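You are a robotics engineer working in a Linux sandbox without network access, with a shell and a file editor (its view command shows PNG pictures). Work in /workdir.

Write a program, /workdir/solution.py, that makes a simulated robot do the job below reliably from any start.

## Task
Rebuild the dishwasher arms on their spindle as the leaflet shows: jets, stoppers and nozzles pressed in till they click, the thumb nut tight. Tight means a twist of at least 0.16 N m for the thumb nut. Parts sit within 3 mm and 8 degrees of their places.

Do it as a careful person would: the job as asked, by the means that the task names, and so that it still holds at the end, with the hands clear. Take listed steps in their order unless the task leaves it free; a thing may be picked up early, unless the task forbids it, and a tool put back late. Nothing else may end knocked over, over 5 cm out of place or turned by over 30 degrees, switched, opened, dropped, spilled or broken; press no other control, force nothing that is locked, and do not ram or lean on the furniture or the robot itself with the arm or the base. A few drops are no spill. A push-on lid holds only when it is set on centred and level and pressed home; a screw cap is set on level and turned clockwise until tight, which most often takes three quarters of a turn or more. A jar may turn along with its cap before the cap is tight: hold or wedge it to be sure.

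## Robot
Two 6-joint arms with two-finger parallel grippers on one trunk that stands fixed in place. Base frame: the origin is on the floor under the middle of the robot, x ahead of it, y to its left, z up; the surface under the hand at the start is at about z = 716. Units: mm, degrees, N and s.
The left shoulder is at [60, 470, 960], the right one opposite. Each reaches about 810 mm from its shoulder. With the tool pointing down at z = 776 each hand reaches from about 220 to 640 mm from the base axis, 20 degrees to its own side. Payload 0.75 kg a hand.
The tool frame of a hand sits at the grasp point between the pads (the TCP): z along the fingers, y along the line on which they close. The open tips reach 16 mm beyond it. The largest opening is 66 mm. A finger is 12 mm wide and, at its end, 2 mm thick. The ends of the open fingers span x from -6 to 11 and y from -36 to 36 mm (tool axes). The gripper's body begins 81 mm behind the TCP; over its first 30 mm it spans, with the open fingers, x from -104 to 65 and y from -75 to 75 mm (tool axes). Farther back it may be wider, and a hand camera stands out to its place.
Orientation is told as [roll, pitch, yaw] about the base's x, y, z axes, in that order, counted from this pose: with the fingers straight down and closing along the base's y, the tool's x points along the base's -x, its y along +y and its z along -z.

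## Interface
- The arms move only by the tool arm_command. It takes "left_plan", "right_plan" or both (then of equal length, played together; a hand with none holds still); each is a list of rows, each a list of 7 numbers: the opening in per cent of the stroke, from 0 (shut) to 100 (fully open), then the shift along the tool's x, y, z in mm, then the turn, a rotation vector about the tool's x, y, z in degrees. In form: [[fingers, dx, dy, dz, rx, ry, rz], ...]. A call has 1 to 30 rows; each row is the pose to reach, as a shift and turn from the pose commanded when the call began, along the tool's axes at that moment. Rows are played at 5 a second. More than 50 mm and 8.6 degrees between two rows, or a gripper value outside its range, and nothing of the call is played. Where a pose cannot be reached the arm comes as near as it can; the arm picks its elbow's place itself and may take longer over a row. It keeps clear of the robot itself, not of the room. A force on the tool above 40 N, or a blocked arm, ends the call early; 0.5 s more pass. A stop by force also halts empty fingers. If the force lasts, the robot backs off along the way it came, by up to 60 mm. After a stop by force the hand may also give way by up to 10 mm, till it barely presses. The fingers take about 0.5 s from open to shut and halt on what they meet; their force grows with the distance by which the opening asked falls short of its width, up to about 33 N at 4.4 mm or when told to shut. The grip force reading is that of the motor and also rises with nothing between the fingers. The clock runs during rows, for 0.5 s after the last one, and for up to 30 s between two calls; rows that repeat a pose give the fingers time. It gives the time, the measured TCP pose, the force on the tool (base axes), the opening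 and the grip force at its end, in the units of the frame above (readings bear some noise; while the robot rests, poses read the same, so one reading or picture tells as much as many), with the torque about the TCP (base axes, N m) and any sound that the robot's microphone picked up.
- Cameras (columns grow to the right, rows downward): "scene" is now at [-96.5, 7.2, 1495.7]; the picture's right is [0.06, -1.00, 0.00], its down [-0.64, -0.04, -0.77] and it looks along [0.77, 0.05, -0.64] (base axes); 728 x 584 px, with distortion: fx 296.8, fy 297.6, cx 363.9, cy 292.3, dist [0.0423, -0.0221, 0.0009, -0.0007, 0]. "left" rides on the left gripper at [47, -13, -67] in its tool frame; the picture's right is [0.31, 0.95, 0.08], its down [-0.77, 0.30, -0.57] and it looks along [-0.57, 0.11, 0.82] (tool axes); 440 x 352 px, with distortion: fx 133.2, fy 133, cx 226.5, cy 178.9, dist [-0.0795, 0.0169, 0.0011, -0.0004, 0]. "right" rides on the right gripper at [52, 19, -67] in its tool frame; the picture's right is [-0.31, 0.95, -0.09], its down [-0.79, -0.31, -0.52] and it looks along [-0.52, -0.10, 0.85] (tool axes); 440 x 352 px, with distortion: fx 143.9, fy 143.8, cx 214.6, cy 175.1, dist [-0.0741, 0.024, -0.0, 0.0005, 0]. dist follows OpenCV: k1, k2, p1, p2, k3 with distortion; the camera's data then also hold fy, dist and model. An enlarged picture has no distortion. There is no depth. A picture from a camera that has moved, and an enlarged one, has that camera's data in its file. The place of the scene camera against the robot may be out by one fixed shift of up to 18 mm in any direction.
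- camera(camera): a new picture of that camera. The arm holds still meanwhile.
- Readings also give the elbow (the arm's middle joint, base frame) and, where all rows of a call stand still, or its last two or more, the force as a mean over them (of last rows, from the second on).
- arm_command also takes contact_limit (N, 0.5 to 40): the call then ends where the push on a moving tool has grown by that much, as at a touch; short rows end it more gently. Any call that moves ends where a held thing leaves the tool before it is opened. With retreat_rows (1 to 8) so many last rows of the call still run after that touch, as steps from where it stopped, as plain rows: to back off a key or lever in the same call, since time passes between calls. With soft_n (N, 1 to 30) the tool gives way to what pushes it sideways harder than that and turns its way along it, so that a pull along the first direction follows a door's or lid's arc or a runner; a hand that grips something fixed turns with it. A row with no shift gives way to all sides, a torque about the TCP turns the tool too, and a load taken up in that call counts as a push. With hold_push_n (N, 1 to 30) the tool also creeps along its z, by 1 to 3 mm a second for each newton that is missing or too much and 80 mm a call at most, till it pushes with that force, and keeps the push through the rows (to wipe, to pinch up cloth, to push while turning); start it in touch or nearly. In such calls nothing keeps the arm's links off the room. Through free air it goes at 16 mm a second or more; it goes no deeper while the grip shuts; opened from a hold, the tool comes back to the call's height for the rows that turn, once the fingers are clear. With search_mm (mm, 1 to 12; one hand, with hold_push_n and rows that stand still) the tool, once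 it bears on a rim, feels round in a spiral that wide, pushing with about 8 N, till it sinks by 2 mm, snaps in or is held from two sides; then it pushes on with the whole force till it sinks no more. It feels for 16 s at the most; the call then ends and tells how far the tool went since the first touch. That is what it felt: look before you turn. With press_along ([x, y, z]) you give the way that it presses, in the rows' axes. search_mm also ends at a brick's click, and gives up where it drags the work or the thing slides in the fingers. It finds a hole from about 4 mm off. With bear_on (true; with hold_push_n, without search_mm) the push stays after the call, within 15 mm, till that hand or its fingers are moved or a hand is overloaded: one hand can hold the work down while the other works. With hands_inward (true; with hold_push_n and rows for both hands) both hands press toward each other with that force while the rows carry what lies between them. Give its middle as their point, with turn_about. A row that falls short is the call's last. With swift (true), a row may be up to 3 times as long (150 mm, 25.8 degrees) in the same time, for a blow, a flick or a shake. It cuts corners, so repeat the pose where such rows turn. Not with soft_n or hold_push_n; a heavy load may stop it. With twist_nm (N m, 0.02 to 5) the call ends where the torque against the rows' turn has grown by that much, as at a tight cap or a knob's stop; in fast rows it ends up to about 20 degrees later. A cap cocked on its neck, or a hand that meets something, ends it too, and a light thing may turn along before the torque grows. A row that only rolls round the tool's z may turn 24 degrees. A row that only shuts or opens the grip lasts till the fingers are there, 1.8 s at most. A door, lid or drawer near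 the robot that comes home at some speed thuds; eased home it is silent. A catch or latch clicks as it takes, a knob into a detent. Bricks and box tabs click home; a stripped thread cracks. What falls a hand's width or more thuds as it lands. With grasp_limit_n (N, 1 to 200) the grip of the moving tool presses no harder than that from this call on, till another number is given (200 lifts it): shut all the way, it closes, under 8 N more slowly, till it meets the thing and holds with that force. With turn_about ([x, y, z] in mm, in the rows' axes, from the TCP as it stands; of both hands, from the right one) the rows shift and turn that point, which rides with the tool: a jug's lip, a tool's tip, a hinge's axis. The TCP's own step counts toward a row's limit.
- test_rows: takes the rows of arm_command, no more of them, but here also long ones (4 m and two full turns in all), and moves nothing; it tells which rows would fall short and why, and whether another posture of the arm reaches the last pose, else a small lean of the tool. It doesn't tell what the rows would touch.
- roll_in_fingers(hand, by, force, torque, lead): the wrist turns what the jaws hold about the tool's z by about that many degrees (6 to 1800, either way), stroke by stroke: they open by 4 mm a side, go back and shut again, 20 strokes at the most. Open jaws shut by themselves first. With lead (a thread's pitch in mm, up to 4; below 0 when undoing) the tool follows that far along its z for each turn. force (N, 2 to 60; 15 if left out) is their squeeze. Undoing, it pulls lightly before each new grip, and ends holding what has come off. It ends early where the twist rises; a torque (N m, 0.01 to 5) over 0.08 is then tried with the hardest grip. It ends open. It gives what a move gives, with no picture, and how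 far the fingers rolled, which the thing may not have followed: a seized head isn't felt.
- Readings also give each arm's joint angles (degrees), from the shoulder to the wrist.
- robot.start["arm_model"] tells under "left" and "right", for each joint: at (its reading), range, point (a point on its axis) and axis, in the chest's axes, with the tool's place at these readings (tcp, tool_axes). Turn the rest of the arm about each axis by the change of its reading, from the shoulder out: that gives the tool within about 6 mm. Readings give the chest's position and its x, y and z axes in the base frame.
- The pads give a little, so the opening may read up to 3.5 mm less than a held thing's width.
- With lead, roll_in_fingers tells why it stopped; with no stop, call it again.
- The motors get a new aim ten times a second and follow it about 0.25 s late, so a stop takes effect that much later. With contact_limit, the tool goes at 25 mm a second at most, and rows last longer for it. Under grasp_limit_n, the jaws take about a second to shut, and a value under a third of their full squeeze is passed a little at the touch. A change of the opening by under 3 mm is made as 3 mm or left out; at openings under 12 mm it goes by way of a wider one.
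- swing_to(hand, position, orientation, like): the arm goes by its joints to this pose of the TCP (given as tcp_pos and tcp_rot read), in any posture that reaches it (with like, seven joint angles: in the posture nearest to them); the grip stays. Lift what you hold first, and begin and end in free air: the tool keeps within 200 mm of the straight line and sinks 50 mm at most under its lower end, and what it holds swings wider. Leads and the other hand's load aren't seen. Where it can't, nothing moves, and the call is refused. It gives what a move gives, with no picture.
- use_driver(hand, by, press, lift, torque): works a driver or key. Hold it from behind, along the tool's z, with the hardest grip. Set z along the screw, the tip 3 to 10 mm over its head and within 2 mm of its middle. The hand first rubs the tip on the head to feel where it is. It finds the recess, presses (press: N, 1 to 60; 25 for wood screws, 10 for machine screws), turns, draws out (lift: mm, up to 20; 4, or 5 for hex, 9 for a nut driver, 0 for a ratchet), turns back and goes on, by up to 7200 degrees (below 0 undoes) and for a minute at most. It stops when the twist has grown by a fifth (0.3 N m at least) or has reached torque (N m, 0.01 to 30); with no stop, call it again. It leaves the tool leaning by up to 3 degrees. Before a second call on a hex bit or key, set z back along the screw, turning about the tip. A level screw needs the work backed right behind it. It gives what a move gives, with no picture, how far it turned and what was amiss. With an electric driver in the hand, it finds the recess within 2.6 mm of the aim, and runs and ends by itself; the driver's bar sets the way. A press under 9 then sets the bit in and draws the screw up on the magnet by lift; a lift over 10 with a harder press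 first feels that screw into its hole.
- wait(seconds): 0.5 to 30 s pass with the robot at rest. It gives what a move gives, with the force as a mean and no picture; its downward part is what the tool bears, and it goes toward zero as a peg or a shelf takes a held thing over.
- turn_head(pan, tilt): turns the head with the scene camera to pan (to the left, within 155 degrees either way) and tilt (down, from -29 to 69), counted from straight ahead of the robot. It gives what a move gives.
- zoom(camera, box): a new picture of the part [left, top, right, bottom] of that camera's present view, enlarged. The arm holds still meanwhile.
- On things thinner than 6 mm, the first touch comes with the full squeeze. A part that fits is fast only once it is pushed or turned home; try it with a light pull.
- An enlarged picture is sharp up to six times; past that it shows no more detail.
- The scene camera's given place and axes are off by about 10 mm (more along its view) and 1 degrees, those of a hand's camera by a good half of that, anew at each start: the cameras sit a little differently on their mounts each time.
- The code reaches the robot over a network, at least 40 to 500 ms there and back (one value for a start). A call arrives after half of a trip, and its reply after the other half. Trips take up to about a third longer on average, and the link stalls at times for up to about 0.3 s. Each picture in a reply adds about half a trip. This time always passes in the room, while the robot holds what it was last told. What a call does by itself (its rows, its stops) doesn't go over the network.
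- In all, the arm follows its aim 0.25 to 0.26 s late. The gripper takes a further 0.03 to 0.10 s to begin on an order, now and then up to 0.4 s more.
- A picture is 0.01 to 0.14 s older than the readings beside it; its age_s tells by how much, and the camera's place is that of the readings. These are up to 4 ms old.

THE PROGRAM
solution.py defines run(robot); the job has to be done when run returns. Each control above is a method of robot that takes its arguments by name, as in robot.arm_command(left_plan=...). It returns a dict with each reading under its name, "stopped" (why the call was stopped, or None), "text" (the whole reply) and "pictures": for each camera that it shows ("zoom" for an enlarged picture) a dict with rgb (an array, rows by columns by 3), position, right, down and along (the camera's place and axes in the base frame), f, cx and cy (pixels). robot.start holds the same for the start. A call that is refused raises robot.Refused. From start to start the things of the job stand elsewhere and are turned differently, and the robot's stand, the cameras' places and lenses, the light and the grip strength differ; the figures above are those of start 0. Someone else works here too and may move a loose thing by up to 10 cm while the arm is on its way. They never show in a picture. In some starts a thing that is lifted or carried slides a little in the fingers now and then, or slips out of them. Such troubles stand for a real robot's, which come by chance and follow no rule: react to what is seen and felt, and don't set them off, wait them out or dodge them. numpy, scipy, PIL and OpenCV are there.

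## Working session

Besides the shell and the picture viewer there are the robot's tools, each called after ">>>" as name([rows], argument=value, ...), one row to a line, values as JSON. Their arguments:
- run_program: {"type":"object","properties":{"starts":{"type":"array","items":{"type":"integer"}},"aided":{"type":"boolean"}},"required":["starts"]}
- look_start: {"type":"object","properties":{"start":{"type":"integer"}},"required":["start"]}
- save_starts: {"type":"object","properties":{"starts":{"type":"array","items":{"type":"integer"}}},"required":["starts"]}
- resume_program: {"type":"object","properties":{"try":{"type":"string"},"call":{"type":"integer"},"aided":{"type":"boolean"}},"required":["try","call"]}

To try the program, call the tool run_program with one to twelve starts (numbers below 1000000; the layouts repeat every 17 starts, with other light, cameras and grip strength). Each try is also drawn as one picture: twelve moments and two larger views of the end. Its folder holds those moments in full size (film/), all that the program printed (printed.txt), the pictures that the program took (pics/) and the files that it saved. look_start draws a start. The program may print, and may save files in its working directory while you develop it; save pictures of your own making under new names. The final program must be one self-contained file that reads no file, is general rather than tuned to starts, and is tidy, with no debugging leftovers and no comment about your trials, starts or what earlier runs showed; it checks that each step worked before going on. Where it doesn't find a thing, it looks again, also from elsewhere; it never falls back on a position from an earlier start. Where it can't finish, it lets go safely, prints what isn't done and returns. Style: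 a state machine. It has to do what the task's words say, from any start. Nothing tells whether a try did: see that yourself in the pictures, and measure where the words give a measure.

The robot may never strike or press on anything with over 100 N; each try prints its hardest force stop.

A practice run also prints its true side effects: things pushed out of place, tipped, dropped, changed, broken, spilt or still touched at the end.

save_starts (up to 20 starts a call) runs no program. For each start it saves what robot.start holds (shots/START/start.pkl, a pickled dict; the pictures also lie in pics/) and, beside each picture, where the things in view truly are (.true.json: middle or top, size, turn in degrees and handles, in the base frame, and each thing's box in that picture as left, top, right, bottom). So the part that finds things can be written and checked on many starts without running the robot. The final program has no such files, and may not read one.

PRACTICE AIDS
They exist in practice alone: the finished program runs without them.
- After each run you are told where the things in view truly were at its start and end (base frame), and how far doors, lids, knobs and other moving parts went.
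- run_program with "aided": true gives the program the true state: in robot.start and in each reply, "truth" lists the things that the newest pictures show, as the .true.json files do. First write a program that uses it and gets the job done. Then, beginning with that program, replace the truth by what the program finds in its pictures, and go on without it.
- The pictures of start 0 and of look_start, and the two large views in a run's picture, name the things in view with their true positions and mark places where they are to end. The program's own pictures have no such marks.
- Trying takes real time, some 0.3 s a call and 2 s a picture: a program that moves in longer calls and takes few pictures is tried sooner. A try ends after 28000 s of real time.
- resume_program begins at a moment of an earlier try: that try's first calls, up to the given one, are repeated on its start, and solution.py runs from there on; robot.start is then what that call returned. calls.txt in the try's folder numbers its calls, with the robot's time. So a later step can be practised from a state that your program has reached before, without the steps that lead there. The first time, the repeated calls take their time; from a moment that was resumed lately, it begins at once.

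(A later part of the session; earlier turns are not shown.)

>>> run_program(starts=[10,9,15,4,6,11,2,8,14,13], aided=true)

```text
start 10: the program ran to its end; ended at 2718 s after 2003 calls; force stops 0; side effects: none; picture: runs/052_start10/film.png
truly, at the start (base frame, mm): thrust washer middle [570.0, 127.0, 718.0], turned -110.0 degrees; wash arm middle [539.0, -183.0, 728.0], turned -98.0 degrees; spacer bush middle [639.0, 158.0, 723.0], turned -133.0 degrees; rinse arm middle [607.0, -141.0, 725.0], turned -98.0 degrees; wash jet middle [386.0, -429.0, 732.0], turned -123.0 degrees; wash jet middle [365.0, 169.0, 732.0], turned -152.0 degrees; wash jet middle [418.0, -397.0, 732.0], turned 134.0 degrees; wash jet middle [323.0, 154.0, 732.0], turned 1.0 degrees; wash jet middle [408.0, 184.0, 732.0], turned -144.0 degrees; wash jet middle [422.0, 142.0, 732.0], turned -1.0 degrees; clean-out stopper middle [419.0, -334.0, 732.0], turned -14.0 degrees; clean-out stopper middle [450.0, -366.0, 732.0], turned 158.0 degrees; rinse nozzle middle [380.0, 127.0, 732.0], turned 143.0 degrees; rinse nozzle middle [387.0, -366.0, 732.0], turned -70.0 degrees; rinse nozzle middle [337.0, 112.0, 732.0], turned -153.0 degrees; rinse nozzle middle [355.0, -398.0, 732.0], turned 89.0 degrees
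truly, at the end (base frame, mm): thrust washer middle [457.0, -157.0, 753.0], turned -166.0 degrees; wash arm middle [458.0, -157.0, 769.0], turned -94.0 degrees; spacer bush middle [457.0, -157.0, 790.0], turned 156.0 degrees; rinse arm middle [457.0, -157.0, 808.0], turned -93.0 degrees; wash jet middle [449.0, -292.0, 777.0], turned -67.0 degrees; wash jet middle [463.0, -62.0, 777.0], turned 162.0 degrees; wash jet middle [452.0, -252.0, 777.0], turned -112.0 degrees; wash jet middle [461.0, -102.0, 777.0], turned -48.0 degrees; wash jet middle [466.0, -22.0, 777.0], turned -156.0 degrees; wash jet middle [454.0, -212.0, 777.0], turned -19.0 degrees; clean-out stopper middle [447.0, -331.0, 777.0], turned 48.0 degrees; clean-out stopper middle [468.0, 17.0, 777.0], turned -127.0 degrees; rinse nozzle middle [465.0, -17.0, 815.0], turned 146.0 degrees; rinse nozzle middle [449.0, -297.0, 815.0], turned -70.0 degrees; rinse nozzle middle [462.0, -82.0, 815.0], turned -179.0 degrees; rinse nozzle middle [453.0, -232.0, 815.0], turned 107.0 degrees
The spray arms are rebuilt.

start 9: the program ran to its end; ended at 1623 s after 1611 calls; force stops 0; side effects: none; picture: runs/052_start9/film.png
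truly, at the start (base frame, mm): thrust washer middle [572.0, 31.0, 720.0], turned -99.0 degrees; wash arm middle [476.0, -194.0, 730.0], turned -103.0 degrees; spacer bush middle [508.0, -506.0, 725.0], turned -67.0 degrees; rinse arm middle [543.0, -221.0, 727.0], turned -97.0 degrees; wash jet middle [371.0, -504.0, 735.0], turned -48.0 degrees; wash jet middle [311.0, 66.0, 734.0], turned 91.0 degrees; wash jet middle [374.0, 75.0, 734.0], turned 36.0 degrees; wash jet middle [337.0, -533.0, 734.0], turned 29.0 degrees; wash jet middle [410.0, 49.0, 734.0], turned -1.0 degrees; wash jet middle [384.0, 13.0, 734.0], turned -85.0 degrees; clean-out stopper middle [377.0, -441.0, 734.0], turned -55.0 degrees; clean-out stopper middle [405.0, -474.0, 734.0], turned 82.0 degrees; rinse nozzle middle [309.0, -500.0, 734.0], turned -146.0 degrees; rinse nozzle middle [348.0, 40.0, 734.0], turned 58.0 degrees; rinse nozzle middle [343.0, -470.0, 734.0], turned -15.0 degrees; rinse nozzle middle [337.0, 102.0, 734.0], turned 69.0 degrees
truly, at the end (base frame, mm): thrust washer middle [406.0, -186.0, 755.0], turned -136.0 degrees; wash arm middle [405.0, -186.0, 771.0], turned -101.0 degrees; spacer bush middle [405.0, -186.0, 792.0], turned -26.0 degrees; rinse arm middle [405.0, -187.0, 810.0], turned -103.0 degrees; wash jet middle [388.0, -280.0, 779.0], turned 24.0 degrees; wash jet middle [423.0, -93.0, 779.0], turned 63.0 degrees; wash jet middle [431.0, -54.0, 779.0], turned 25.0 degrees; wash jet middle [380.0, -319.0, 779.0], turned 65.0 degrees; wash jet middle [416.0, -132.0, 779.0], turned -35.0 degrees; wash jet middle [395.0, -240.0, 779.0], turned -66.0 degrees; clean-out stopper middle [373.0, -357.0, 779.0], turned 55.0 degrees; clean-out stopper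 middle [438.0, -15.0, 779.0], turned 126.0 degrees; rinse nozzle middle [375.0, -323.0, 817.0], turned -126.0 degrees; rinse nozzle middle [389.0, -260.0, 817.0], turned 32.0 degrees; rinse nozzle middle [213.0, -640.0, 725.0], turned -56.0 degrees; rinse nozzle middle [422.0, -113.0, 818.0], turned 42.0 degrees
Not done: 1 x nozzle not fitted, 1 x thumb nut not fitted. Last trouble: no nozzle is in sight.

start 15: the program ran to its end; ended at 2218 s after 2085 calls; force stops 0; side effects: none; picture: runs/052_start15/film.png
truly, at the start (base frame, mm): thrust washer middle [519.0, 42.0, 722.0], turned -114.0 degrees; wash arm middle [545.0, -168.0, 732.0], turned -106.0 degrees; spacer bush middle [510.0, -422.0, 727.0], turned -126.0 degrees; rinse arm middle [617.0, -176.0, 729.0], turned -100.0 degrees; wash jet middle [402.0, 160.0, 736.0], turned 60.0 degrees; wash jet middle [397.0, -405.0, 736.0], turned -38.0 degrees; wash jet middle [435.0, 129.0, 736.0], turned 96.0 degrees; wash jet middle [346.0, -369.0, 736.0], turned -159.0 degrees; wash jet middle [353.0, -413.0, 736.0], turned -128.0 degrees; wash jet middle [390.0, -362.0, 736.0], turned 84.0 degrees; clean-out stopper middle [434.0, -355.0, 736.0], turned 27.0 degrees; clean-out stopper middle [441.0, -398.0, 736.0], turned -160.0 degrees; rinse nozzle middle [404.0, 97.0, 736.0], turned -114.0 degrees; rinse nozzle middle [467.0, 97.0, 736.0], turned -33.0 degrees; rinse nozzle middle [437.0, 66.0, 736.0], turned -24.0 degrees; rinse nozzle middle [372.0, 128.0, 736.0], turned -158.0 degrees
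truly, at the end (base frame, mm): thrust washer middle [466.0, -160.0, 757.0], turned 173.0 degrees; wash arm middle [466.0, -160.0, 773.0], turned 85.0 degrees; spacer bush middle [466.0, -160.0, 794.0], turned -89.0 degrees; rinse arm middle [466.0, -160.0, 812.0], turned -95.0 degrees; wash jet middle [477.0, -26.0, 781.0], turned 0.0 degrees; wash jet middle [470.0, -105.0, 781.0], turned 89.0 degrees; wash jet middle [474.0, -65.0, 781.0], turned 37.0 degrees; wash jet middle [454.0, -295.0, 781.0], turned -80.0 degrees; wash jet middle [458.0, -255.0, 781.0], turned 61.0 degrees; wash jet middle [461.0, -215.0, 781.0], turned -161.0 degrees; clean-out stopper middle [451.0, -334.0, 781.0], turned 142.0 degrees; clean-out stopper middle [480.0, 13.0, 781.0], turned -25.0 degrees; rinse nozzle middle [459.0, -235.0, 819.0], turned -158.0 degrees; rinse nozzle middle [472.0, -85.0, 820.0], turned -107.0 degrees; rinse nozzle middle [453.0, -299.0, 819.0], turned -96.0 degrees; rinse nozzle middle [478.0, -21.0, 819.0], turned -169.0 degrees
The spray arms are rebuilt.

start 4: the program ran to its end; ended at 2037 s after 2002 calls; force stops 0; side effects: none; picture: runs/052_start4/film.png
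truly, at the start (base frame, mm): thrust washer middle [538.0, 94.0, 719.0], turned -45.0 degrees; wash arm middle [547.0, -131.0, 729.0], turned -99.0 degrees; spacer bush middle [606.0, -435.0, 724.0], turned -110.0 degrees; rinse arm middle [606.0, -173.0, 726.0], turned -90.0 degrees; wash jet middle [377.0, 208.0, 733.0], turned 19.0 degrees; wash jet middle [463.0, 157.0, 733.0], turned 154.0 degrees; wash jet middle [422.0, 204.0, 733.0], turned -2.0 degrees; wash jet middle [418.0, 161.0, 733.0], turned -38.0 degrees; wash jet middle [467.0, 201.0, 733.0], turned -10.0 degrees; wash jet middle [440.0, -425.0, 733.0], turned -88.0 degrees; clean-out stopper middle [484.0, -433.0, 733.0], turned -84.0 degrees; clean-out stopper middle [477.0, -476.0, 733.0], turned 140.0 degrees; rinse nozzle middle [396.0, -418.0, 733.0], turned 116.0 degrees; rinse nozzle middle [388.0, -461.0, 733.0], turned 104.0 degrees; rinse nozzle middle [374.0, 164.0, 733.0], turned -43.0 degrees; rinse nozzle middle [433.0, -469.0, 733.0], turned -46.0 degrees
truly, at the end (base frame, mm): thrust washer middle [481.0, -140.0, 754.0], turned -110.0 degrees; wash arm middle [481.0, -140.0, 770.0], turned -93.0 degrees; spacer bush middle [481.0, -140.0, 791.0], turned -75.0 degrees; rinse arm middle [480.0, -140.0, 809.0], turned -93.0 degrees; wash jet middle [487.0, -6.0, 778.0], turned 11.0 degrees; wash jet middle [477.0, -235.0, 778.0], turned 147.0 degrees; wash jet middle [485.0, -46.0, 778.0], turned -50.0 degrees; wash jet middle [478.0, -195.0, 778.0], turned -5.0 degrees; wash jet middle [484.0, -86.0, 778.0], turned -47.0 degrees; wash jet middle [475.0, -275.0, 778.0], turned 21.0 degrees; clean-out stopper middle [473.0, -314.0, 778.0], turned 52.0 degrees; clean-out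 stopper middle [489.0, 33.0, 778.0], turned -85.0 degrees; rinse nozzle middle [473.0, -280.0, 816.0], turned 125.0 degrees; rinse nozzle middle [477.0, -215.0, 816.0], turned 142.0 degrees; rinse nozzle middle [487.0, 0.0, 816.0], turned -31.0 degrees; rinse nozzle middle [484.0, -65.0, 816.0], turned 63.0 degrees
The spray arms are rebuilt.

start 6: the program ran to its end; ended at 2093 s after 1241 calls; force stops 1, the hardest at 40 N; side effects: arm plug1 is still touched; picture: runs/052_start6/film.png
truly, at the start (base frame, mm): thrust washer middle [578.0, 67.0, 719.0], turned -78.0 degrees; wash arm middle [558.0, -159.0, 729.0], turned -97.0 degrees; spacer bush middle [576.0, 162.0, 724.0], turned -103.0 degrees; rinse arm middle [622.0, -165.0, 726.0], turned -92.0 degrees; wash jet middle [456.0, -482.0, 733.0], turned -44.0 degrees; wash jet middle [441.0, 67.0, 733.0], turned 58.0 degrees; wash jet middle [395.0, -467.0, 733.0], turned -11.0 degrees; wash jet middle [423.0, 107.0, 733.0], turned 128.0 degrees; wash jet middle [506.0, 143.0, 733.0], turned -11.0 degrees; wash jet middle [523.0, 103.0, 733.0], turned 15.0 degrees; clean-out stopper middle [473.0, -421.0, 733.0], turned -99.0 degrees; clean-out stopper middle [495.0, -459.0, 733.0], turned -68.0 degrees; rinse nozzle middle [434.0, -444.0, 733.0], turned 64.0 degrees; rinse nozzle middle [417.0, -505.0, 733.0], turned -24.0 degrees; rinse nozzle middle [482.0, 85.0, 733.0], turned -4.0 degrees; rinse nozzle middle [465.0, 125.0, 733.0], turned 57.0 degrees
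truly, at the end (base frame, mm): thrust washer middle [460.0, -159.0, 754.0], turned -130.0 degrees; wash arm middle [461.0, -158.0, 770.0], turned -93.0 degrees; spacer bush middle [576.0, 162.0, 724.0], turned -103.0 degrees; rinse arm middle [622.0, -165.0, 726.0], turned -92.0 degrees; wash jet middle [456.0, -253.0, 778.0], turned 101.0 degrees; wash jet middle [458.0, -213.0, 778.0], turned 4.0 degrees; wash jet middle [455.0, -293.0, 778.0], turned 38.0 degrees; wash jet middle [465.0, -63.0, 778.0], turned 93.0 degrees; wash jet middle [466.0, -23.0, 778.0], turned -26.0 degrees; wash jet middle [463.0, -103.0, 778.0], turned -78.0 degrees; clean-out stopper middle [120.0, 24.0, 151.0], turned 28.0 degrees; clean-out stopper middle [453.0, -332.0, 778.0], turned -171.0 degrees; rinse nozzle middle [334.0, -571.0, 727.0], turned 45.0 degrees; rinse nozzle middle [373.0, -615.0, 727.0], turned -34.0 degrees; rinse nozzle middle [473.0, 88.0, 733.0], turned -5.0 degrees; rinse nozzle middle [456.0, 129.0, 733.0], turned 56.0 degrees
Not done: 1 x stopper not fitted, 1 x spacer bush not fitted, 1 x rinse arm not fitted, 4 x nozzle not fitted, 1 x thumb nut not fitted, a rack is not back in its place. Last trouble: no stopper is in sight.

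start 11: the program ran to its end; ended at 2174 s after 1733 calls; force stops 0; side effects: none; picture: runs/052_start11/film.png
truly, at the start (base frame, mm): thrust washer middle [521.0, 99.0, 719.0], turned -126.0 degrees; wash arm middle [582.0, -232.0, 729.0], turned -101.0 degrees; spacer bush middle [412.0, -476.0, 724.0], turned -108.0 degrees; rinse arm middle [518.0, -191.0, 726.0], turned -94.0 degrees; wash jet middle [387.0, 45.0, 733.0], turned 177.0 degrees; wash jet middle [282.0, -485.0, 733.0], turned 130.0 degrees; wash jet middle [343.0, 36.0, 733.0], turned 54.0 degrees; wash jet middle [334.0, 79.0, 733.0], turned -94.0 degrees; wash jet middle [378.0, 88.0, 733.0], turned 115.0 degrees; wash jet middle [364.0, -449.0, 733.0], turned -78.0 degrees; clean-out stopper middle [422.0, 98.0, 733.0], turned 171.0 degrees; clean-out stopper middle [431.0, 55.0, 733.0], turned -87.0 degrees; rinse nozzle middle [347.0, -409.0, 733.0], turned -150.0 degrees; rinse nozzle middle [306.0, -427.0, 733.0], turned -75.0 degrees; rinse nozzle middle [323.0, -467.0, 733.0], turned 83.0 degrees; rinse nozzle middle [264.0, -445.0, 733.0], turned -15.0 degrees
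truly, at the end (base frame, mm): thrust washer middle [448.0, -196.0, 754.0], turned -169.0 degrees; wash arm middle [448.0, -196.0, 770.0], turned -97.0 degrees; spacer bush middle [448.0, -196.0, 791.0], turned -70.0 degrees; rinse arm middle [447.0, -195.0, 809.0], turned 83.0 degrees; wash jet middle [465.0, -62.0, 778.0], turned -83.0 degrees; wash jet middle [431.0, -330.0, 778.0], turned 160.0 degrees; wash jet middle [455.0, -141.0, 778.0], turned -172.0 degrees; wash jet middle [441.0, -251.0, 778.0], turned 16.0 degrees; wash jet middle [460.0, -102.0, 778.0], turned -118.0 degrees; wash jet middle [436.0, -290.0, 778.0], turned -39.0 degrees; clean-out stopper middle [426.0, -369.0, 778.0], turned -89.0 degrees; clean-out stopper middle [470.0, -23.0, 778.0], turned 32.0 degrees; rinse nozzle middle [464.0, -56.0, 816.0], turned -101.0 degrees; rinse nozzle middle [456.0, -121.0, 816.0], turned -45.0 degrees; rinse nozzle middle [430.0, -334.0, 816.0], turned 99.0 degrees; rinse nozzle middle [438.0, -270.0, 816.0], turned 25.0 degrees
The spray arms are rebuilt.

start 2: the program ran to its end; ended at 2187 s after 2013 calls; force stops 0; side effects: none; picture: runs/052_start2/film.png
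truly, at the start (base frame, mm): thrust washer middle [486.0, 51.0, 723.0], turned -82.0 degrees; wash arm middle [608.0, -208.0, 733.0], turned -92.0 degrees; spacer bush middle [647.0, 81.0, 728.0], turned -67.0 degrees; rinse arm middle [545.0, -173.0, 730.0], turned -96.0 degrees; wash jet middle [344.0, 121.0, 737.0], turned 115.0 degrees; wash jet middle [361.0, 81.0, 737.0], turned -139.0 degrees; wash jet middle [386.0, 139.0, 737.0], turned -62.0 degrees; wash jet middle [403.0, 98.0, 737.0], turned 23.0 degrees; wash jet middle [427.0, 156.0, 737.0], turned 4.0 degrees; wash jet middle [363.0, -438.0, 737.0], turned -83.0 degrees; clean-out stopper middle [393.0, -404.0, 737.0], turned -67.0 degrees; clean-out stopper middle [426.0, -433.0, 737.0], turned -170.0 degrees; rinse nozzle middle [444.0, 115.0, 737.0], turned -142.0 degrees; rinse nozzle middle [367.0, -501.0, 737.0], turned -173.0 degrees; rinse nozzle middle [334.0, -472.0, 737.0], turned 155.0 degrees; rinse nozzle middle [396.0, -467.0, 737.0], turned 88.0 degrees
truly, at the end (base frame, mm): thrust washer middle [464.0, -179.0, 758.0], turned -153.0 degrees; wash arm middle [465.0, -179.0, 774.0], turned -95.0 degrees; spacer bush middle [465.0, -179.0, 795.0], turned 137.0 degrees; rinse arm middle [465.0, -179.0, 813.0], turned 86.0 degrees; wash jet middle [470.0, -124.0, 782.0], turned 100.0 degrees; wash jet middle [457.0, -274.0, 782.0], turned -174.0 degrees; wash jet middle [473.0, -84.0, 782.0], turned -100.0 degrees; wash jet middle [460.0, -234.0, 782.0], turned 8.0 degrees; wash jet middle [477.0, -45.0, 782.0], turned -51.0 degrees; wash jet middle [453.0, -314.0, 782.0], turned -53.0 degrees; clean-out stopper middle [450.0, -352.0, 782.0], turned 11.0 degrees; clean-out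 stopper middle [480.0, -6.0, 782.0], turned -113.0 degrees; rinse nozzle middle [475.0, -40.0, 820.0], turned 159.0 degrees; rinse nozzle middle [454.0, -319.0, 820.0], turned -159.0 degrees; rinse nozzle middle [459.0, -254.0, 820.0], turned -165.0 degrees; rinse nozzle middle [470.0, -104.0, 820.0], turned 123.0 degrees
The spray arms are rebuilt.

start 8: the program ran to its end; ended at 1917 s after 1658 calls; force stops 0; side effects: none; picture: runs/052_start8/film.png
truly, at the start (base frame, mm): thrust washer middle [505.0, 86.0, 729.0], turned -58.0 degrees; wash arm middle [560.0, -131.0, 739.0], turned -89.0 degrees; spacer bush middle [599.0, -393.0, 734.0], turned -67.0 degrees; rinse arm middle [618.0, -163.0, 736.0], turned -95.0 degrees; wash jet middle [364.0, 161.0, 743.0], turned -26.0 degrees; wash jet middle [440.0, -420.0, 743.0], turned 57.0 degrees; wash jet middle [301.0, 159.0, 743.0], turned 62.0 degrees; wash jet middle [481.0, -403.0, 743.0], turned -135.0 degrees; wash jet middle [506.0, -345.0, 743.0], turned 57.0 degrees; wash jet middle [333.0, 129.0, 743.0], turned 118.0 degrees; clean-out stopper middle [364.0, 224.0, 743.0], turned -102.0 degrees; clean-out stopper middle [396.0, 193.0, 743.0], turned -50.0 degrees; rinse nozzle middle [464.0, -362.0, 743.0], turned 23.0 degrees; rinse nozzle middle [333.0, 192.0, 743.0], turned -117.0 degrees; rinse nozzle middle [523.0, -386.0, 743.0], turned 172.0 degrees; rinse nozzle middle [423.0, -380.0, 743.0], turned 35.0 degrees
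truly, at the end (base frame, mm): thrust washer middle [474.0, -126.0, 764.0], turned -147.0 degrees; wash arm middle [474.0, -126.0, 780.0], turned -87.0 degrees; spacer bush middle [474.0, -126.0, 801.0], turned -38.0 degrees; rinse arm middle [475.0, -126.0, 819.0], turned -87.0 degrees; wash jet middle [468.0, 9.0, 788.0], turned 66.0 degrees; wash jet middle [481.0, -261.0, 788.0], turned 76.0 degrees; wash jet middle [472.0, -71.0, 788.0], turned 156.0 degrees; wash jet middle [479.0, -221.0, 788.0], turned -94.0 degrees; wash jet middle [477.0, -181.0, 788.0], turned 158.0 degrees; wash jet middle [470.0, -31.0, 788.0], turned -155.0 degrees; clean-out stopper middle [483.0, -300.0, 788.0], turned -13.0 degrees; clean-out stopper middle [466.0, 48.0, 788.0], turned 15.0 degrees; rinse nozzle middle [471.0, -51.0, 826.0], turned 72.0 degrees; rinse nozzle middle [468.0, 14.0, 826.0], turned -154.0 degrees; rinse nozzle middle [481.0, -266.0, 826.0], turned -166.0 degrees; rinse nozzle middle [478.0, -201.0, 826.0], turned 55.0 degrees
The spray arms are rebuilt.

start 14: the program ran to its end; ended at 1900 s after 1464 calls; force stops 65, the hardest at 60 N; side effects: none; picture: runs/052_start14/film.png
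truly, at the start (base frame, mm): thrust washer middle [536.0, 107.0, 726.0], turned -110.0 degrees; wash arm middle [522.0, -167.0, 736.0], turned -82.0 degrees; spacer bush middle [611.0, 28.0, 731.0], turned -58.0 degrees; rinse arm middle [626.0, -193.0, 733.0], turned -85.0 degrees; wash jet middle [352.0, 55.0, 740.0], turned -125.0 degrees; wash jet middle [384.0, 24.0, 740.0], turned -124.0 degrees; wash jet middle [415.0, 119.0, 740.0], turned 44.0 degrees; wash jet middle [406.0, -454.0, 740.0], turned 102.0 degrees; wash jet middle [411.0, -411.0, 740.0], turned 7.0 degrees; wash jet middle [446.0, 88.0, 740.0], turned 21.0 degrees; clean-out stopper middle [456.0, -416.0, 740.0], turned 27.0 degrees; clean-out stopper middle [451.0, -460.0, 740.0], turned -59.0 degrees; rinse nozzle middle [367.0, -405.0, 740.0], turned -150.0 degrees; rinse nozzle middle [361.0, -449.0, 740.0], turned 0.0 degrees; rinse nozzle middle [384.0, 87.0, 740.0], turned 31.0 degrees; rinse nozzle middle [415.0, 56.0, 740.0], turned 71.0 degrees
truly, at the end (base frame, mm): thrust washer middle [453.0, -163.0, 761.0], turned 149.0 degrees; wash arm middle [453.0, -164.0, 777.0], turned 80.0 degrees; spacer bush middle [453.0, -164.0, 798.0], turned -144.0 degrees; rinse arm middle [453.0, -164.0, 816.0], turned -96.0 degrees; wash jet middle [463.0, -110.0, 785.0], turned -110.0 degrees; wash jet middle [443.0, -218.0, 785.0], turned -132.0 degrees; wash jet middle [477.0, -31.0, 785.0], turned 27.0 degrees; wash jet middle [436.0, -257.0, 785.0], turned -87.0 degrees; wash jet middle [428.0, -296.0, 785.0], turned 103.0 degrees; wash jet middle [470.0, -70.0, 785.0], turned -16.0 degrees; clean-out stopper middle [421.0, -335.0, 785.0], turned 144.0 degrees; clean-out stopper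 middle [484.0, 7.0, 785.0], turned 72.0 degrees; rinse nozzle middle [292.0, -610.0, 734.0], turned 177.0 degrees; rinse nozzle middle [281.0, -560.0, 734.0], turned -25.0 degrees; rinse nozzle middle [379.0, 85.0, 740.0], turned 33.0 degrees; rinse nozzle middle [411.0, 55.0, 740.0], turned 73.0 degrees
Not done: 4 x nozzle not fitted, 1 x thumb nut not fitted. Last trouble: the right arm stopped in row 3 (right hand): the force on the tool passed its limit at 43 N (the readings are from after the stop); the commanded pose is now the measured one.

start 13: the program ran to its end; ended at 1404 s after 906 calls; force stops 1, the hardest at 328 N; side effects: none; picture: runs/052_start13/film.png
truly, at the start (base frame, mm): thrust washer middle [635.0, 89.0, 730.0], turned -109.0 degrees; wash arm middle [555.0, -173.0, 740.0], turned -84.0 degrees; spacer bush middle [496.0, -478.0, 735.0], turned -111.0 degrees; rinse arm middle [626.0, -174.0, 737.0], turned -80.0 degrees; wash jet middle [463.0, 78.0, 744.0], turned -47.0 degrees; wash jet middle [367.0, -330.0, 745.0], turned -148.0 degrees; wash jet middle [407.0, 107.0, 744.0], turned 89.0 degrees; wash jet middle [420.0, 65.0, 744.0], turned 163.0 degrees; wash jet middle [311.0, -360.0, 744.0], turned 149.0 degrees; wash jet middle [324.0, -318.0, 744.0], turned 90.0 degrees; clean-out stopper middle [410.0, -343.0, 744.0], turned 57.0 degrees; clean-out stopper middle [398.0, -385.0, 744.0], turned -157.0 degrees; rinse nozzle middle [355.0, -373.0, 744.0], turned -84.0 degrees; rinse nozzle middle [450.0, 120.0, 744.0], turned 122.0 degrees; rinse nozzle middle [364.0, 94.0, 744.0], turned 169.0 degrees; rinse nozzle middle [377.0, 52.0, 744.0], turned -87.0 degrees
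truly, at the end (base frame, mm): thrust washer middle [483.0, -162.0, 765.0], turned 139.0 degrees; wash arm middle [483.0, -161.0, 781.0], turned -80.0 degrees; spacer bush middle [496.0, -478.0, 735.0], turned -111.0 degrees; rinse arm middle [626.0, -174.0, 737.0], turned -80.0 degrees; wash jet middle [463.0, 78.0, 744.0], turned -47.0 degrees; wash jet middle [294.0, -114.0, 744.0], turned -16.0 degrees; wash jet middle [407.0, 107.0, 744.0], turned 89.0 degrees; wash jet middle [420.0, 65.0, 744.0], turned 163.0 degrees; wash jet middle [499.0, -255.0, 789.0], turned -48.0 degrees; wash jet middle [506.0, -294.0, 789.0], turned -145.0 degrees; clean-out stopper middle [296.0, -77.0, 743.0], turned 134.0 degrees; clean-out stopper middle [435.0, -194.0, 739.0], turned 158.0 degrees; rinse nozzle middle [309.0, -559.0, 738.0], turned -118.0 degrees; rinse nozzle middle [450.0, 120.0, 744.0], turned 122.0 degrees; rinse nozzle middle [364.0, 94.0, 744.0], turned 169.0 degrees; rinse nozzle middle [377.0, 52.0, 744.0], turned -87.0 degrees
Not done: 4 x jet not fitted, 2 x stopper not fitted, 1 x spacer bush not fitted, 1 x rinse arm not fitted, 4 x nozzle not fitted, 1 x thumb nut not fitted, a rack is not back in its place. Last trouble: there is no room to work on the rack.
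```

```bash
cd /workdir && cat src/h_hand.py src/j_moves.py
```

```text
# ---------------------------------------------------------------- arms and hands

JOINT_AXES = np.array([UP, LEFT, LEFT, AHEAD, LEFT, AHEAD])
TOOL_AXES = turn(LEFT * np.pi / 2)
LINK_WEIGHTS = np.array([0, 8, 7, 0, 1, 7.5])                   # N
USUAL_POSTURE = np.array([0, -25, 50, 0, 65, 0]) * DEG
USUAL_TORQUES = np.array([0, 8, 3, 0, 0, 0])                    # N m
JOINT_DOUBTS = np.array([[2, 2.5, 2.5, 3.5, 3, 3],              # degrees
                         [0, .2, .3, .7, .7, 0],                # degrees per N m
                         [1.5, 1.5, 1.5, 1.5, 1.5, 1.5]])       # degrees per radian
HAND_PLAY = spread(.7, .7, .3, .3)
STROKE = 66
PINCH = np.array([2.5, 0, 11])                                  # where the fingers hold a thing
TIP = np.array([6.5, 0, 16])                                    # where shut, leaning fingers push
EYE = np.array([50, 0, -67])                                    # about where the hand's camera is
LEAST_BEND, EASY_BEND = 22 * DEG, 48 * DEG                      # of the elbow
FOLDING = np.array([[0, -.5, -.05, 0, .55, 0],                  # the turns that bend the elbow: the shoulder's part first,
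                    [0, -.5, 1, 0, -.5, 0]])                    # then the whole
SAG = np.array([2, 0, 3.5])                                     # how far inward and under its aim a sinking arm rests
GIVE = np.array([.2, .2, .16, .5, .5, 0]) * DEG / 1000          # of each joint, per N mm
MOST_TRIM = np.array([10, 10, 18, 2, 2, 2]) * MM_AND_DEGREES
PARKED = np.array([260, 0, 70])                                 # from the shoulder


class Chain:
    """An ideal arm. Its angles are waist, shoulder, elbow, forearm roll, wrist bend and spin; at zero it points ahead."""

    def __init__(self, model, chest):
        joints = np.array([model['point'][1], model['point'][3], model['point'][5], model['tcp']]) + chest
        self.shoulder = joints[0]
        self.upper, self.fore, self.hand = np.linalg.norm(np.diff(joints, axis=0), axis=1)

    def forward(self, angles):
        """The tool's pose, the places of the joints and of the tool, and the joints' axes."""
        places, axes, rotation = [self.shoulder], [], np.eye(3)
        for angle, axis, link in zip(angles, JOINT_AXES, (0, self.upper, self.fore, 0, 0, self.hand)):
            rotation = rotation @ turn(axis * angle)
            axes.append(rotation @ axis)
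            places.append(places[-1] + rotation[:, 0] * link)
        return frame(places[-1], rotation @ TOOL_AXES), np.array(places), np.array(axes)

    def pose(self, angles):
        return self.forward(angles)[0]

    def to_wrist(self, pose):
        return pose[:3, 3] - pose[:3, 2] * self.hand - self.shoulder

    def angles(self, pose, least_bend=0.0):
        wrist = self.to_wrist(pose)
        cosine = (wrist @ wrist - self.upper ** 2 - self.fore ** 2) / (2 * self.upper * self.fore)
        elbow = np.arccos(np.clip(cosine, -1, np.cos(least_bend)))
        shoulder = -np.arcsin(unit(wrist)[2]) - np.arctan2(self.fore * np.sin(elbow), self.upper + self.fore * np.cos(elbow))
        rest = (turn(UP * heading(wrist)) @ turn(LEFT * (shoulder + elbow))).T @ pose[:3, :3] @ TOOL_AXES.T
        down = np.copysign(1, -rest[2, 0])
        return np.array([heading(wrist), shoulder, elbow, np.arctan2(down * rest[1, 0], -down * rest[2, 0]),
                         down * np.arccos(np.clip(rest[0, 0], -1, 1)), np.arctan2(down * rest[0, 1], down * rest[0, 2])])

    def error_terms(self, angles):
        """What each joint's error grows with: nothing, the weight that it bears, and its angle."""
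        _, places, axes = self.forward(angles)
        middles = (places[:-1] + places[1:]) / 2
        torques = [-LINK_WEIGHTS[j:] @ np.cross(axes[j], middles[j:] - places[j])[:, 2] / 1000 for j in range(6)]
        return np.array([np.ones(6), torques - USUAL_TORQUES, angles - USUAL_POSTURE])


class Hand(Link):
    """A gripper. Its pose is the true one on the bench: that of the readings, put right by what its camera has seen."""

    def __init__(self, bench, name):
        belief, start = bench.belief, bench.robot.start
        super().__init__(belief, Link(belief, bench.base), frame(), HAND_PLAY)
        self.bench, self.robot, self.name = bench, bench.robot, name
        self.chain = Chain(start['arm_model'][name], start['chest position'])
        self.side, self.home = np.sign(self.chain.shoulder[1]), self.chain.angles(frame(self.chain.shoulder + PARKED, FINGERS_DOWN))
        self.errors = belief.add(JOINT_DOUBTS.ravel())
        self.fingers = {side: Thing(belief, kind, self) for side, kind in FINGERS.items()}
        bench.hands.append(self)
        bench.fingers += self.fingers.values()
        self.angles, self.opening, self.heard = USUAL_POSTURE, STROKE, ''
        self.read(start)
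        self.aim, self.goal, self.trim = self.reading, self.angles, np.zeros(6)
        self.held = self.anchor = None
        self.lens = start['pictures'][name]
        self.camera = Link(belief, self, inverse(self.reading) @ camera_pose(self.lens))
        self.doubt()

    def doubt(self):
        """Forgets what has been learnt of the arm's errors."""
        for span, deviations in ((self.parent.span, spread(2, 2, .3, .1)), (self.errors, JOINT_DOUBTS.ravel()),
                                 (self.camera.span, spread(4, 5, .6, .6))):
            self.belief.loosen(span, deviations, keep=0)

    def read(self, reply):
        axes = Rotation.from_euler('xyz', reply[self.name + '_tcp_rot'], degrees=True).as_matrix() @ FINGERS_DOWN
        self.note_pose(frame(reply[self.name + '_tcp_pos'], axes))
        self.width, self.joints = reply[self.name + '_gripper_width'], reply[self.name + '_joint angles']
        self.force = np.array(reply[self.name + '_wrist_force'])
        self.twist = reply[self.name + '_ft_torque'] @ -axes[:, 2]
        self.heard += reply.get('heard') or ''
        for side, finger in self.fingers.items():
            finger.local, finger.found = frame(LEFT * side * self.width / 2), True
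        return reply

    def note_pose(self, reading):
        angles = self.chain.angles(reading)
        keep = np.exp(-length(angles - self.angles) / (30 * DEG))
        self.belief.loosen(self.span, HAND_PLAY * np.sqrt(1 - keep ** 2), keep)
        self.reading, self.angles, self.terms = reading, angles, self.chain.error_terms(angles)

    def joint_errors(self, terms):
        return (self.belief.mean[self.errors].reshape(terms.shape) * terms).sum(0) * DEG

    def offset(self):
        return nudged(self.chain.forward(self.angles + self.joint_errors(self.terms))[0], self.step())

    def motion(self):
        motion, base = super().motion(), self.parent.pose()
        _, places, axes = self.chain.forward(self.angles + self.joint_errors(self.terms))
        joints = twists(apply(base, places[:-1]), axes @ base[:3, :3].T)
        motion[:, self.errors] = np.hstack([joints * term for term in self.terms])
        return motion

    def angles_for(self, target):
        """The angles that would be read with the tool truly at the target."""
        angles = true = self.chain.angles(nudged(inverse(self.parent.pose()) @ target, -self.step()), LEAST_BEND)
        for _ in range(2):
            angles = true - self.joint_errors(self.chain.error_terms(angles))
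        return angles

    def grips(self):
        return bool(self.held) and not self.opening and self.width > 3

    def load(self):
        return self.held.kind.weight if self.held else 0

    def drag(self, angles):
        """How far the joints of a rising arm trail their aims: the more, the more weight the shoulder bears."""
        torque = (self.chain.error_terms(angles)[1] + USUAL_TORQUES)[1] + .55 * self.load()
        return np.array([0, .6 + .28 * torque, .65 + 1.5 * max(1 - angles[2] / EASY_BEND, 0), 0, -.4, 0]) * DEG

    def line(self, first, last):
        """Postures from one to another along a straight line, with the tool turning as the joints would turn it."""
        start, end = (self.chain.pose(angles)[:3, 3] for angles in (first, last))
        count = int(max(length(end - start) / 38, length(last - first) / (20 * DEG))) + 1
        return [self.chain.angles(frame(start + share * (end - start), self.chain.pose(first + share * (last - first))[:3, :3]))
                for share in np.arange(1, count + 1) / count]

    def play(self, poses, **options):
        for first in range(0, len(poses), 20):
            part = poses[first:first + 20]
            rows = [np.r_[100 * self.opening / STROKE, step[:3, 3], turn_vector(step[:3, :3]) / DEG].tolist()
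                    for step in inverse(self.aim) @ part]
            reply = self.read(self.robot.arm_command(**{self.name + '_plan': rows}, **options))
            self.aim = part[-1]
            self.heed(reply)
        return reply

    def heed(self, reply):
        if reply['stopped']:
            for hand in self.bench.hands:
                hand.read(reply)
                hand.aim, hand.goal = hand.reading, hand.angles
            raise (Halted if 'force' in reply['stopped'] else Trouble)(f'the {self.name} arm {reply["stopped"]}')

    def follow(self, postures, stride, **options):
        poses = []
        for first, last in zip([self.chain.angles(self.aim), *postures], postures):
            step = gap(self.chain.pose(last), self.chain.pose(first))
            count = int(max(length(step[:3]) / stride, length(step[3:]) / (7 * DEG))) + 1
            poses += map(self.chain.pose, np.linspace(first, last, count + 1)[1:])
        return self.play(poses, **options)

    def move(self, target, stride=10, lifting=0.0, push=0.0, **options):
        """Goes straight to a pose, allowing for this share of a rising arm's drag and for a downward push of so many N."""
        first, self.goal = self.goal, self.angles_for(target)
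        _, places, axes = self.chain.forward(self.goal)
        load = GIVE * np.cross(axes, places[-1] - places[:-1])[:, 2] * push
        return self.follow(self.line(first, self.goal) - lifting * self.drag(self.goal) - load, stride, **options)

    def glide(self, target):
        """A short move that keeps to its height, whichever way the shoulder turns."""
        self.move(target, lifting=1 if self.angles_for(target)[1] < self.angles[1] else .15)

    def cross(self, over_here, over_there, target):
        """Goes up, across and down. Near full reach, shoulder and elbow move in turn, lest their friction stop the arm."""
        def bent(angles, bend, part=1):
            return angles + max(bend - angles[2], 0) * FOLDING[part]

        def rising(*postures):
            return [angles - self.drag(angles) for angles in postures]

        down = self.angles_for(target)
        up = bent(self.angles_for(over_here), min(self.angles[2] - 2 * DEG, EASY_BEND))
        across = bent(self.angles_for(over_there), min(down[2] - 2 * DEG, EASY_BEND))
        if up[2] < EASY_BEND - DEG:
            self.follow(rising(self.angles, bent(up, EASY_BEND, 0)), 12)
            postures = [self.angles, self.angles, bent(up, EASY_BEND), bent(up, EASY_BEND)]
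        else:
            postures = rising(*self.line(self.goal, up))
        postures += rising(*self.line(bent(up, EASY_BEND), bent(across, EASY_BEND)))
        if across[2] < EASY_BEND - DEG:
            self.follow(postures + rising(bent(across, EASY_BEND, 0)), 30)
            postures = [self.angles, self.angles, across]
        self.goal = down
        self.follow(postures + self.line(across, down), 40)

    def flip(self, over_here, over_there, target):
        """Goes up, across and down, where the wrist is bent upward at one end of the way."""
        self.move(over_here, 25, lifting=1)
        across = self.angles_for(over_there)
        self.swing(across - self.drag(across))
        self.move(target, 25)

    def reset_trim(self):
        self.trim = np.r_[turn(UP * self.angles[0]) @ SAG + UP * self.load(), 0, 0, 0]

    def lower(self, target, point, gain, by_wrist=True, push=0.0, **options):
        """One stage of a descent. Gives how far a point of the tool is left off its mark, and allows for that from now on.

        Small sideways misses are best made up for by the wrist, which has the least friction.
        """
        self.move(nudged(target, self.trim), push=push, **options)
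        miss = apply(self.pose(), point) - apply(target, point)
        shift = -np.dot(gain, miss)
        swivel = by_wrist * np.cross(target[:3, 2], shift * (1, 1, 0)) / self.chain.hand
        self.trim = np.clip(self.trim + np.r_[shift, swivel], -MOST_TRIM, MOST_TRIM)
        return miss

    def open_to(self, opening, **options):
        self.opening = min(opening, STROKE)
        return self.play([self.aim] * 2, **options)

    def shut(self, hard=True):
        """Closes gently till the fingers meet something, then squeezes."""
        self.open_to(0, grasp_limit_n=6)
        if hard:
            self.open_to(0, grasp_limit_n=200)

    def swing(self, angles):
        """Goes to a posture by the joints; after that the aim is known exactly."""
        pose = self.chain.pose(angles)
        rotation = Rotation.from_matrix(pose[:3, :3] @ FINGERS_DOWN).as_euler('xyz', degrees=True)
        joints = self.joints + np.insert((angles - self.angles) / DEG * np.where(JOINT_AXES[:, 1], 1, -self.side), 2, 0)
        reply = self.read(self.robot.swing_to(hand=self.name, position=pose[:3, 3].tolist(), orientation=rotation.tolist(),
                                              like=joints.tolist()))
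        self.aim, self.goal = pose, angles
        self.heed(reply)

    def view(self, field=.9):
        """An enlarged picture about the fingertips; field is the tangent of half its width."""
        size = np.array(self.lens['rgb'].shape[1::-1])
        seen = apply(inverse(self.camera.offset()), PINCH + UP * 15)
        half = size / 2 * min(2 * field * self.lens['f'] / size[0], .9)
        middle = np.clip(seen[:2] / seen[2] * self.lens['f'] + (self.lens['cx'], self.lens['cy']), half + 1, size - half - 1)
        picture = self.robot.zoom(camera=self.name, box=np.r_[middle - half, middle + half].tolist())['pictures']['zoom']
        self.note_pose(camera_pose(picture) @ inverse(self.camera.local))
        return View(picture, self.camera, self.bench.things + self.bench.fingers)

    def other(self):
        return next(hand for hand in self.bench.hands if hand is not self)

    def shoulder(self):
        return apply(self.parent.pose(), self.chain.shoulder)

    def spare_reach(self, pose):
        return self.chain.upper + self.chain.fore - length(self.chain.to_wrist(inverse(self.parent.pose()) @ pose))

    def outward(self, point):
        return heading(point - self.shoulder())


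def pinching(point, bearing, lean=0.0):
    """The tool's pose when it pinches at a point, with the fingers leaning toward a bearing and closing across it."""
    return frame(point, turn(UP * bearing) @ turn(-LEFT * lean) @ FINGERS_DOWN) @ frame(-PINCH)


# ---------------------------------------------------------------- handling things

HEADROOM = 28
HOVER, *STAGES = 58, 42, 28, 17, 9, 3
PULL, MOST_PULLS = 17, 60    # N; of five seconds each
HALF_STROKE = 140 * DEG      # of the wrist
PITCH = 1.5
TIGHT, FIRM = .2, .26        # N m: the least twist that leaves no doubt, and the one aimed for
LEVEL = np.diag([1, 1, 0])


def travel(hand, target, tries=4):
    """Goes to a pose, over all that stands in the way."""
    relief, points, start = Relief(hand.bench, hand.held), gripper_skin(hand.width), hand.pose()
    if hand.held:
        points = np.vstack([points, apply(hand.held.offset(), thing_skin(hand.held.kind))])
    path = [nudged(start, gap(target, start) * share) for share in np.linspace(0, 1, 30)]
    height = HEADROOM + max(pose[2, 3] + relief.sunk(apply(pose, points), 14).max() for pose in path)
    over_here, over_there = (shifted(pose, UP * max(height - pose[2, 3], 5)) for pose in (start, target))
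    try:
        if min(hand.angles[4], hand.angles_for(target)[4]) < 0:
            hand.flip(shifted(over_here, UP * 40), shifted(over_there, UP * 40), target)
        else:
            hand.cross(over_here, over_there, target)
        with suppress(hand.robot.Refused):
            hand.swing(hand.goal)
    except Halted:
        if not tries:
            raise
        travel(hand, target, tries - 1)


def park(hand):
    if not hand.anchor and length(hand.angles - hand.home) > 15 * DEG:
        travel(hand, hand.parent.pose() @ hand.chain.pose(hand.home))


def rise(hand, height):
    target = shifted(hand.pose(), UP * height)
    try:
        hand.move(target, min(height / 2, 15), lifting=1)
    except Halted:
        hand.move(target, 3, lifting=.5)


def peer_at(hands, spot, distance, leans):
    """Takes a hand to so far from a spot, with its camera on it, and gives the view from there."""
    holds = [pinching((0, 0, 0), bearing, lean * DEG) @ frame(unit(EYE - PINCH) * distance) for bearing in BEARINGS for lean in leans]
    _, hand, hold, goal = easiest(hands, [frame(spot)], holds, STROKE, Relief(hands[0].bench))
    park(hand.other())
    hand.opening = STROKE
    travel(hand, goal @ hold)
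    view = hand.view()
    view.absorb(list(hand.fingers.values()) + hand.bench.known())
    return view


def sight(hand, *things):
    """Looks with the hand's camera. Gives those of the things that show neither where they are believed to be nor close by."""
    view, belief, lost = hand.view(), hand.belief, set()
    scores = view.absorb(list(hand.fingers.values()) + hand.bench.known())
    for thing in things:
        if scores.get(thing, 1) < MATCH:
            before = belief.cov.copy()
            thing.unsettle(10)
            if view.absorb(hand.bench.riders(thing)).get(thing, 0) < MATCH:
                belief.cov = before
                lost.add(thing)
                log('RES lost', thing.kind.name, round(scores[thing], 2))
    return lost


def insist(lost):
    for thing in lost:
        thing.found = thing.in_hand() or thing.kind in ARMS and thing.parent is not None
        raise Lost(f'the {thing.kind.name} is not where it should be')


def above(hand, pose, height, aside=0.0):
    """A pose from which the hand can sink to this one without any joint turning back against its friction."""
    wrist = hand.chain.to_wrist(inverse(hand.parent.pose()) @ pose)
    arc = -(wrist[2] + height / 2) / length(wrist[:2]) * height
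    outward = np.clip(aside, arc, arc + height / 2 * np.tan(hand.angles_for(pose)[2] / 2))
    return shifted(pose, turn(UP * heading(wrist)) @ (outward, .8 * aside * hand.side, height))


def slanting(hand, pose, height):
    return above(hand, pose, height, .1 * height ** 1.26)


def approach(hand, target, point, *watched):
    """Brings a point of the tool to just over its place at the pose that target() gives, and watches things on the way."""
    travel(hand, slanting(hand, target(), HOVER))
    hand.reset_trim()
    lost = set(watched)
    for height in STAGES:
        first = height == STAGES[0]
        hand.lower(slanting(hand, target(), height), point, .8 if first else np.diag([.5, .5, .35]), not first)
        for thing in watched:
            thing.unsettle(2 if first else .1)
        lost &= sight(hand, *watched)
        if not first:
            insist(lost)
        log('   stage', height, (apply(hand.pose(), point) - apply(slanting(hand, target(), height), point)).round(1))


def centre(hand, goal, rim):
    """Sinks the held thing past a rim, so high over its goal, in small steps: each only when it is well over its place."""
    thing = hand.held
    height = (thing.pose() - goal())[2, 3]
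    for _ in range(30):
        hand.lower(shifted(goal(), UP * height) @ inverse(thing.offset()), thing.offset()[:3, 3], .6 * LEVEL)
        sight(hand)
        off = (thing.pose() - goal())[:3, 3] - UP * rim
        log('   centre', round(height - rim, 1), off.round(1))
        if off[2] < -1 or height < rim - 6:
            return
        if length(off[:2]) < .3 + .2 * abs(height - rim):
            height -= max(off[2] / 3, 1.3)


def rub_in(hand, goal, rim):
    """Rubs the held thing on a rim, so high over its goal, in a growing spiral till it drops past."""
    thing = hand.held
    target = shifted(goal, UP * (rim - 4)) @ inverse(thing.offset())
    for angle in np.arange(0, 1440, 45) * DEG:
        aside = turn(UP * angle)[:, 0] * angle / 8
        hand.lower(nudged(target, np.r_[aside, np.cross(target[:3, 2], aside) / hand.chain.hand]), thing.offset()[:3, 3], .2 * LEVEL)
        if (thing.pose() - goal)[2, 3] < rim - 1.5:
            break
    log('RES rubbed', round(angle / DEG), (thing.pose() - goal)[:3, 3] - UP * rim)


def sink(hand, goal, push):
    """Lowers the held thing toward a pose till it comes to rest and is pushed so hard. Gives the height that is left."""
    target, point, free = goal @ inverse(hand.held.offset()), hand.held.offset()[:3, 3], 3
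    top = height = left = (hand.held.pose() - goal)[2, 3]
    while left > -3 and left - height < 30:
        stride = np.clip(min(top - left, left) / 2, 3, 10)
        height -= stride
        before, left = left, height + hand.lower(shifted(target, UP * height), point, .3 * LEVEL, by_wrist=False)[2]
        hand.trim[3:] -= .3 * gap(hand.pose(), target)[3:]
        log('   sink', round(height), (apply(hand.pose(), point) - apply(target, point)).round(1), round(hand.force[2] - free, 1), (gap(hand.pose(), target)[3:] / DEG).round(1))
        if before - left > .7 * stride:
            free = max(hand.force[2], 1)
        elif hand.force[2] - free > (push if before - left < .25 * stride else 22) and left - height > push:
            break
    return left


def surround(hand, thing, hold, opening, top):
    """Goes down with open fingers till the tool has the pose hold on a thing; top is the height at which they get to it."""
    hand.opening = opening
    entry = top - apply(thing.pose() @ hold, PINCH)[2]
    approach(hand, lambda: above(hand, thing.pose() @ hold, entry), PINCH, thing)
    for height in np.linspace(entry + STAGES[-1], 0, int(entry / 6) + 2)[1:]:
        miss = hand.lower(above(hand, thing.pose() @ hold, height), PINCH, .5)
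        log('   final', miss.round(1))
    if length(miss) > 5:
        raise Trouble(f'the fingers did not get round the {thing.kind.name}')


def grasp(hand, thing, hold):
    surround(hand, thing, hold, thing.kind.across(hold) + SPARE_OPENING, apply(thing.pose(), thing.kind.corners)[:, 2].max())
    hand.shut()
    if abs(hand.width - thing.kind.across(hold)) > 6:
        raise Trouble(f'the fingers missed the {thing.kind.name}')


def pick(hand, thing, hold):
    grasp(hand, thing, hold)
    thing.unsettle(1.5)
    sight(hand, thing)
    thing.hang_on(hand)
    thing.unsettle()
    hand.held = thing
    log('   held', thing.offset()[:3, 3], thing.offset()[:3, 2])


def clearance(plug, rack, seat):
    """How far a plug is out of its seat in a rack."""
    return apply(inverse(rack.pose() @ seat), plug.pose()[:3, 3])[2]


def comes_free(hand, rack, seat):
    """Lifts the held plug from its seat. Tells whether the rack has stayed on the bench."""
    rise(hand, STEM + 6)
    places = [(rack, None, flat(*rack.pose()[:2, 3], 0, yaw_of(rack.pose())), spread(4, 0, 0, 3)),
              (rack, None, hand.held.pose() @ inverse(seat), spread(3, 3, 3, 3))]
    if not hand.bench.choose(places, [hand.view(1.2)], MATCH):
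        raise Trouble('the rack is not where it was')
    log('   clearance', apply(inverse(rack.pose() @ seat), hand.held.pose()[:3, 3]), rack.pose()[2])
    return clearance(hand.held, rack, seat) > STEM - 2


def creeps_free(hand, rack, seat):
    """Pulls steadily at the held plug, no harder than the steadied rack stays down for. Tells whether it came out."""
    plug, start, pull = hand.held, hand.pose(), PULL / 2
    for _ in range(MOST_PULLS):
        if (rack.pose() @ seat)[2, 3] < seat[2, 3] + 2:
            hand.move(shifted(start, UP * clearance(plug, rack, seat)), lifting=1, push=-pull)
            pull = min(pull + 3, PULL)
        hand.read(hand.robot.wait(seconds=5))
        plug.unsettle()
        rack.loosen(spread(1.5, 1, 1, 2))
        sight(hand, plug, rack)
        log('   pull', round(clearance(plug, rack, seat), 1), round((rack.pose() @ seat)[2, 3] - seat[2, 3], 1), round(hand.pose()[2, 3] - start[2, 3], 1), hand.force.round(), _state(hand))
        if clearance(plug, rack, seat) > STEM + 1:
            log('RES drawn after', _)
            return True
    return False


def bring(hand, goal, entry, *watched):
    """Carries the held thing to just over the place where it first meets its seat, so high over the goal."""
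    thing = hand.held
    approach(hand, lambda: shifted(goal(), UP * entry) @ inverse(thing.offset()), thing.offset()[:3, 3], thing, *watched)
    log('   held', thing.offset()[:3, 3], thing.offset()[:3, 2])


def slide(hand, way, hold, height):
    """Takes a rack along a way, so high over the bench top; hold is the tool's pose on the rack."""
    for pose in way[1:]:
        hand.glide(shifted(pose, UP * height) @ hold)
        log('   slide', (gap(hand.pose() @ inverse(hold), pose) / MM_AND_DEGREES).round(1))


def wound_back(hand, pose):
    """A pose of the tool, turned about its axis so that the wrist has a whole clockwise stroke before it."""
    return pose @ flat(0, 0, 0, -HALF_STROKE - hand.angles_for(pose)[5])


def twirl(hand, twists, push=0.0):
    """Turns the held nut for a stroke, or till it is firm. Gives the twist beyond the usual one, which is the wrist's friction."""
    nut = hand.held
    hold, pose = inverse(nut.offset()), flat(*nut.pose()[:3, 3], yaw_of(nut.pose()))
    most, stiff = 0, 0
    while hand.angles[5] < HALF_STROKE - 10 * DEG and most < FIRM and stiff < 7:
        step = 5 if stiff else 20
        pose = pose @ flat(0, 0, -PITCH * step / 360, -step * DEG)
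        hand.lower(pose @ hold, PINCH, 0, push=push)
        twists.append(hand.twist)
        excess = twists[-2:] - np.median(twists)
        most, stiff = max(most, excess.mean()), stiff + 1 if excess.max() > .1 else 0
    log('RES twirl', round(most, 2), round(np.median(twists), 2), np.round(twists[-5:], 2), round(hand.angles[5] / DEG), hand.heard)
    return most


def let_go(hand):
    """Takes the load off the arm, then opens the fingers."""
    hand.move(hand.pose(), lifting=.35)
    hand.open_to(hand.width + SPARE_OPENING + 1)
    hand.held = hand.anchor = None


def release(hand, parent, local, deviations):
    """Leaves the held thing on a parent. Gives it as lost if it doesn't show there."""
    thing = hand.held
    let_go(hand)
    thing.put(parent, local, deviations)
    rise(hand, 30)
    return sight(hand, thing)
```

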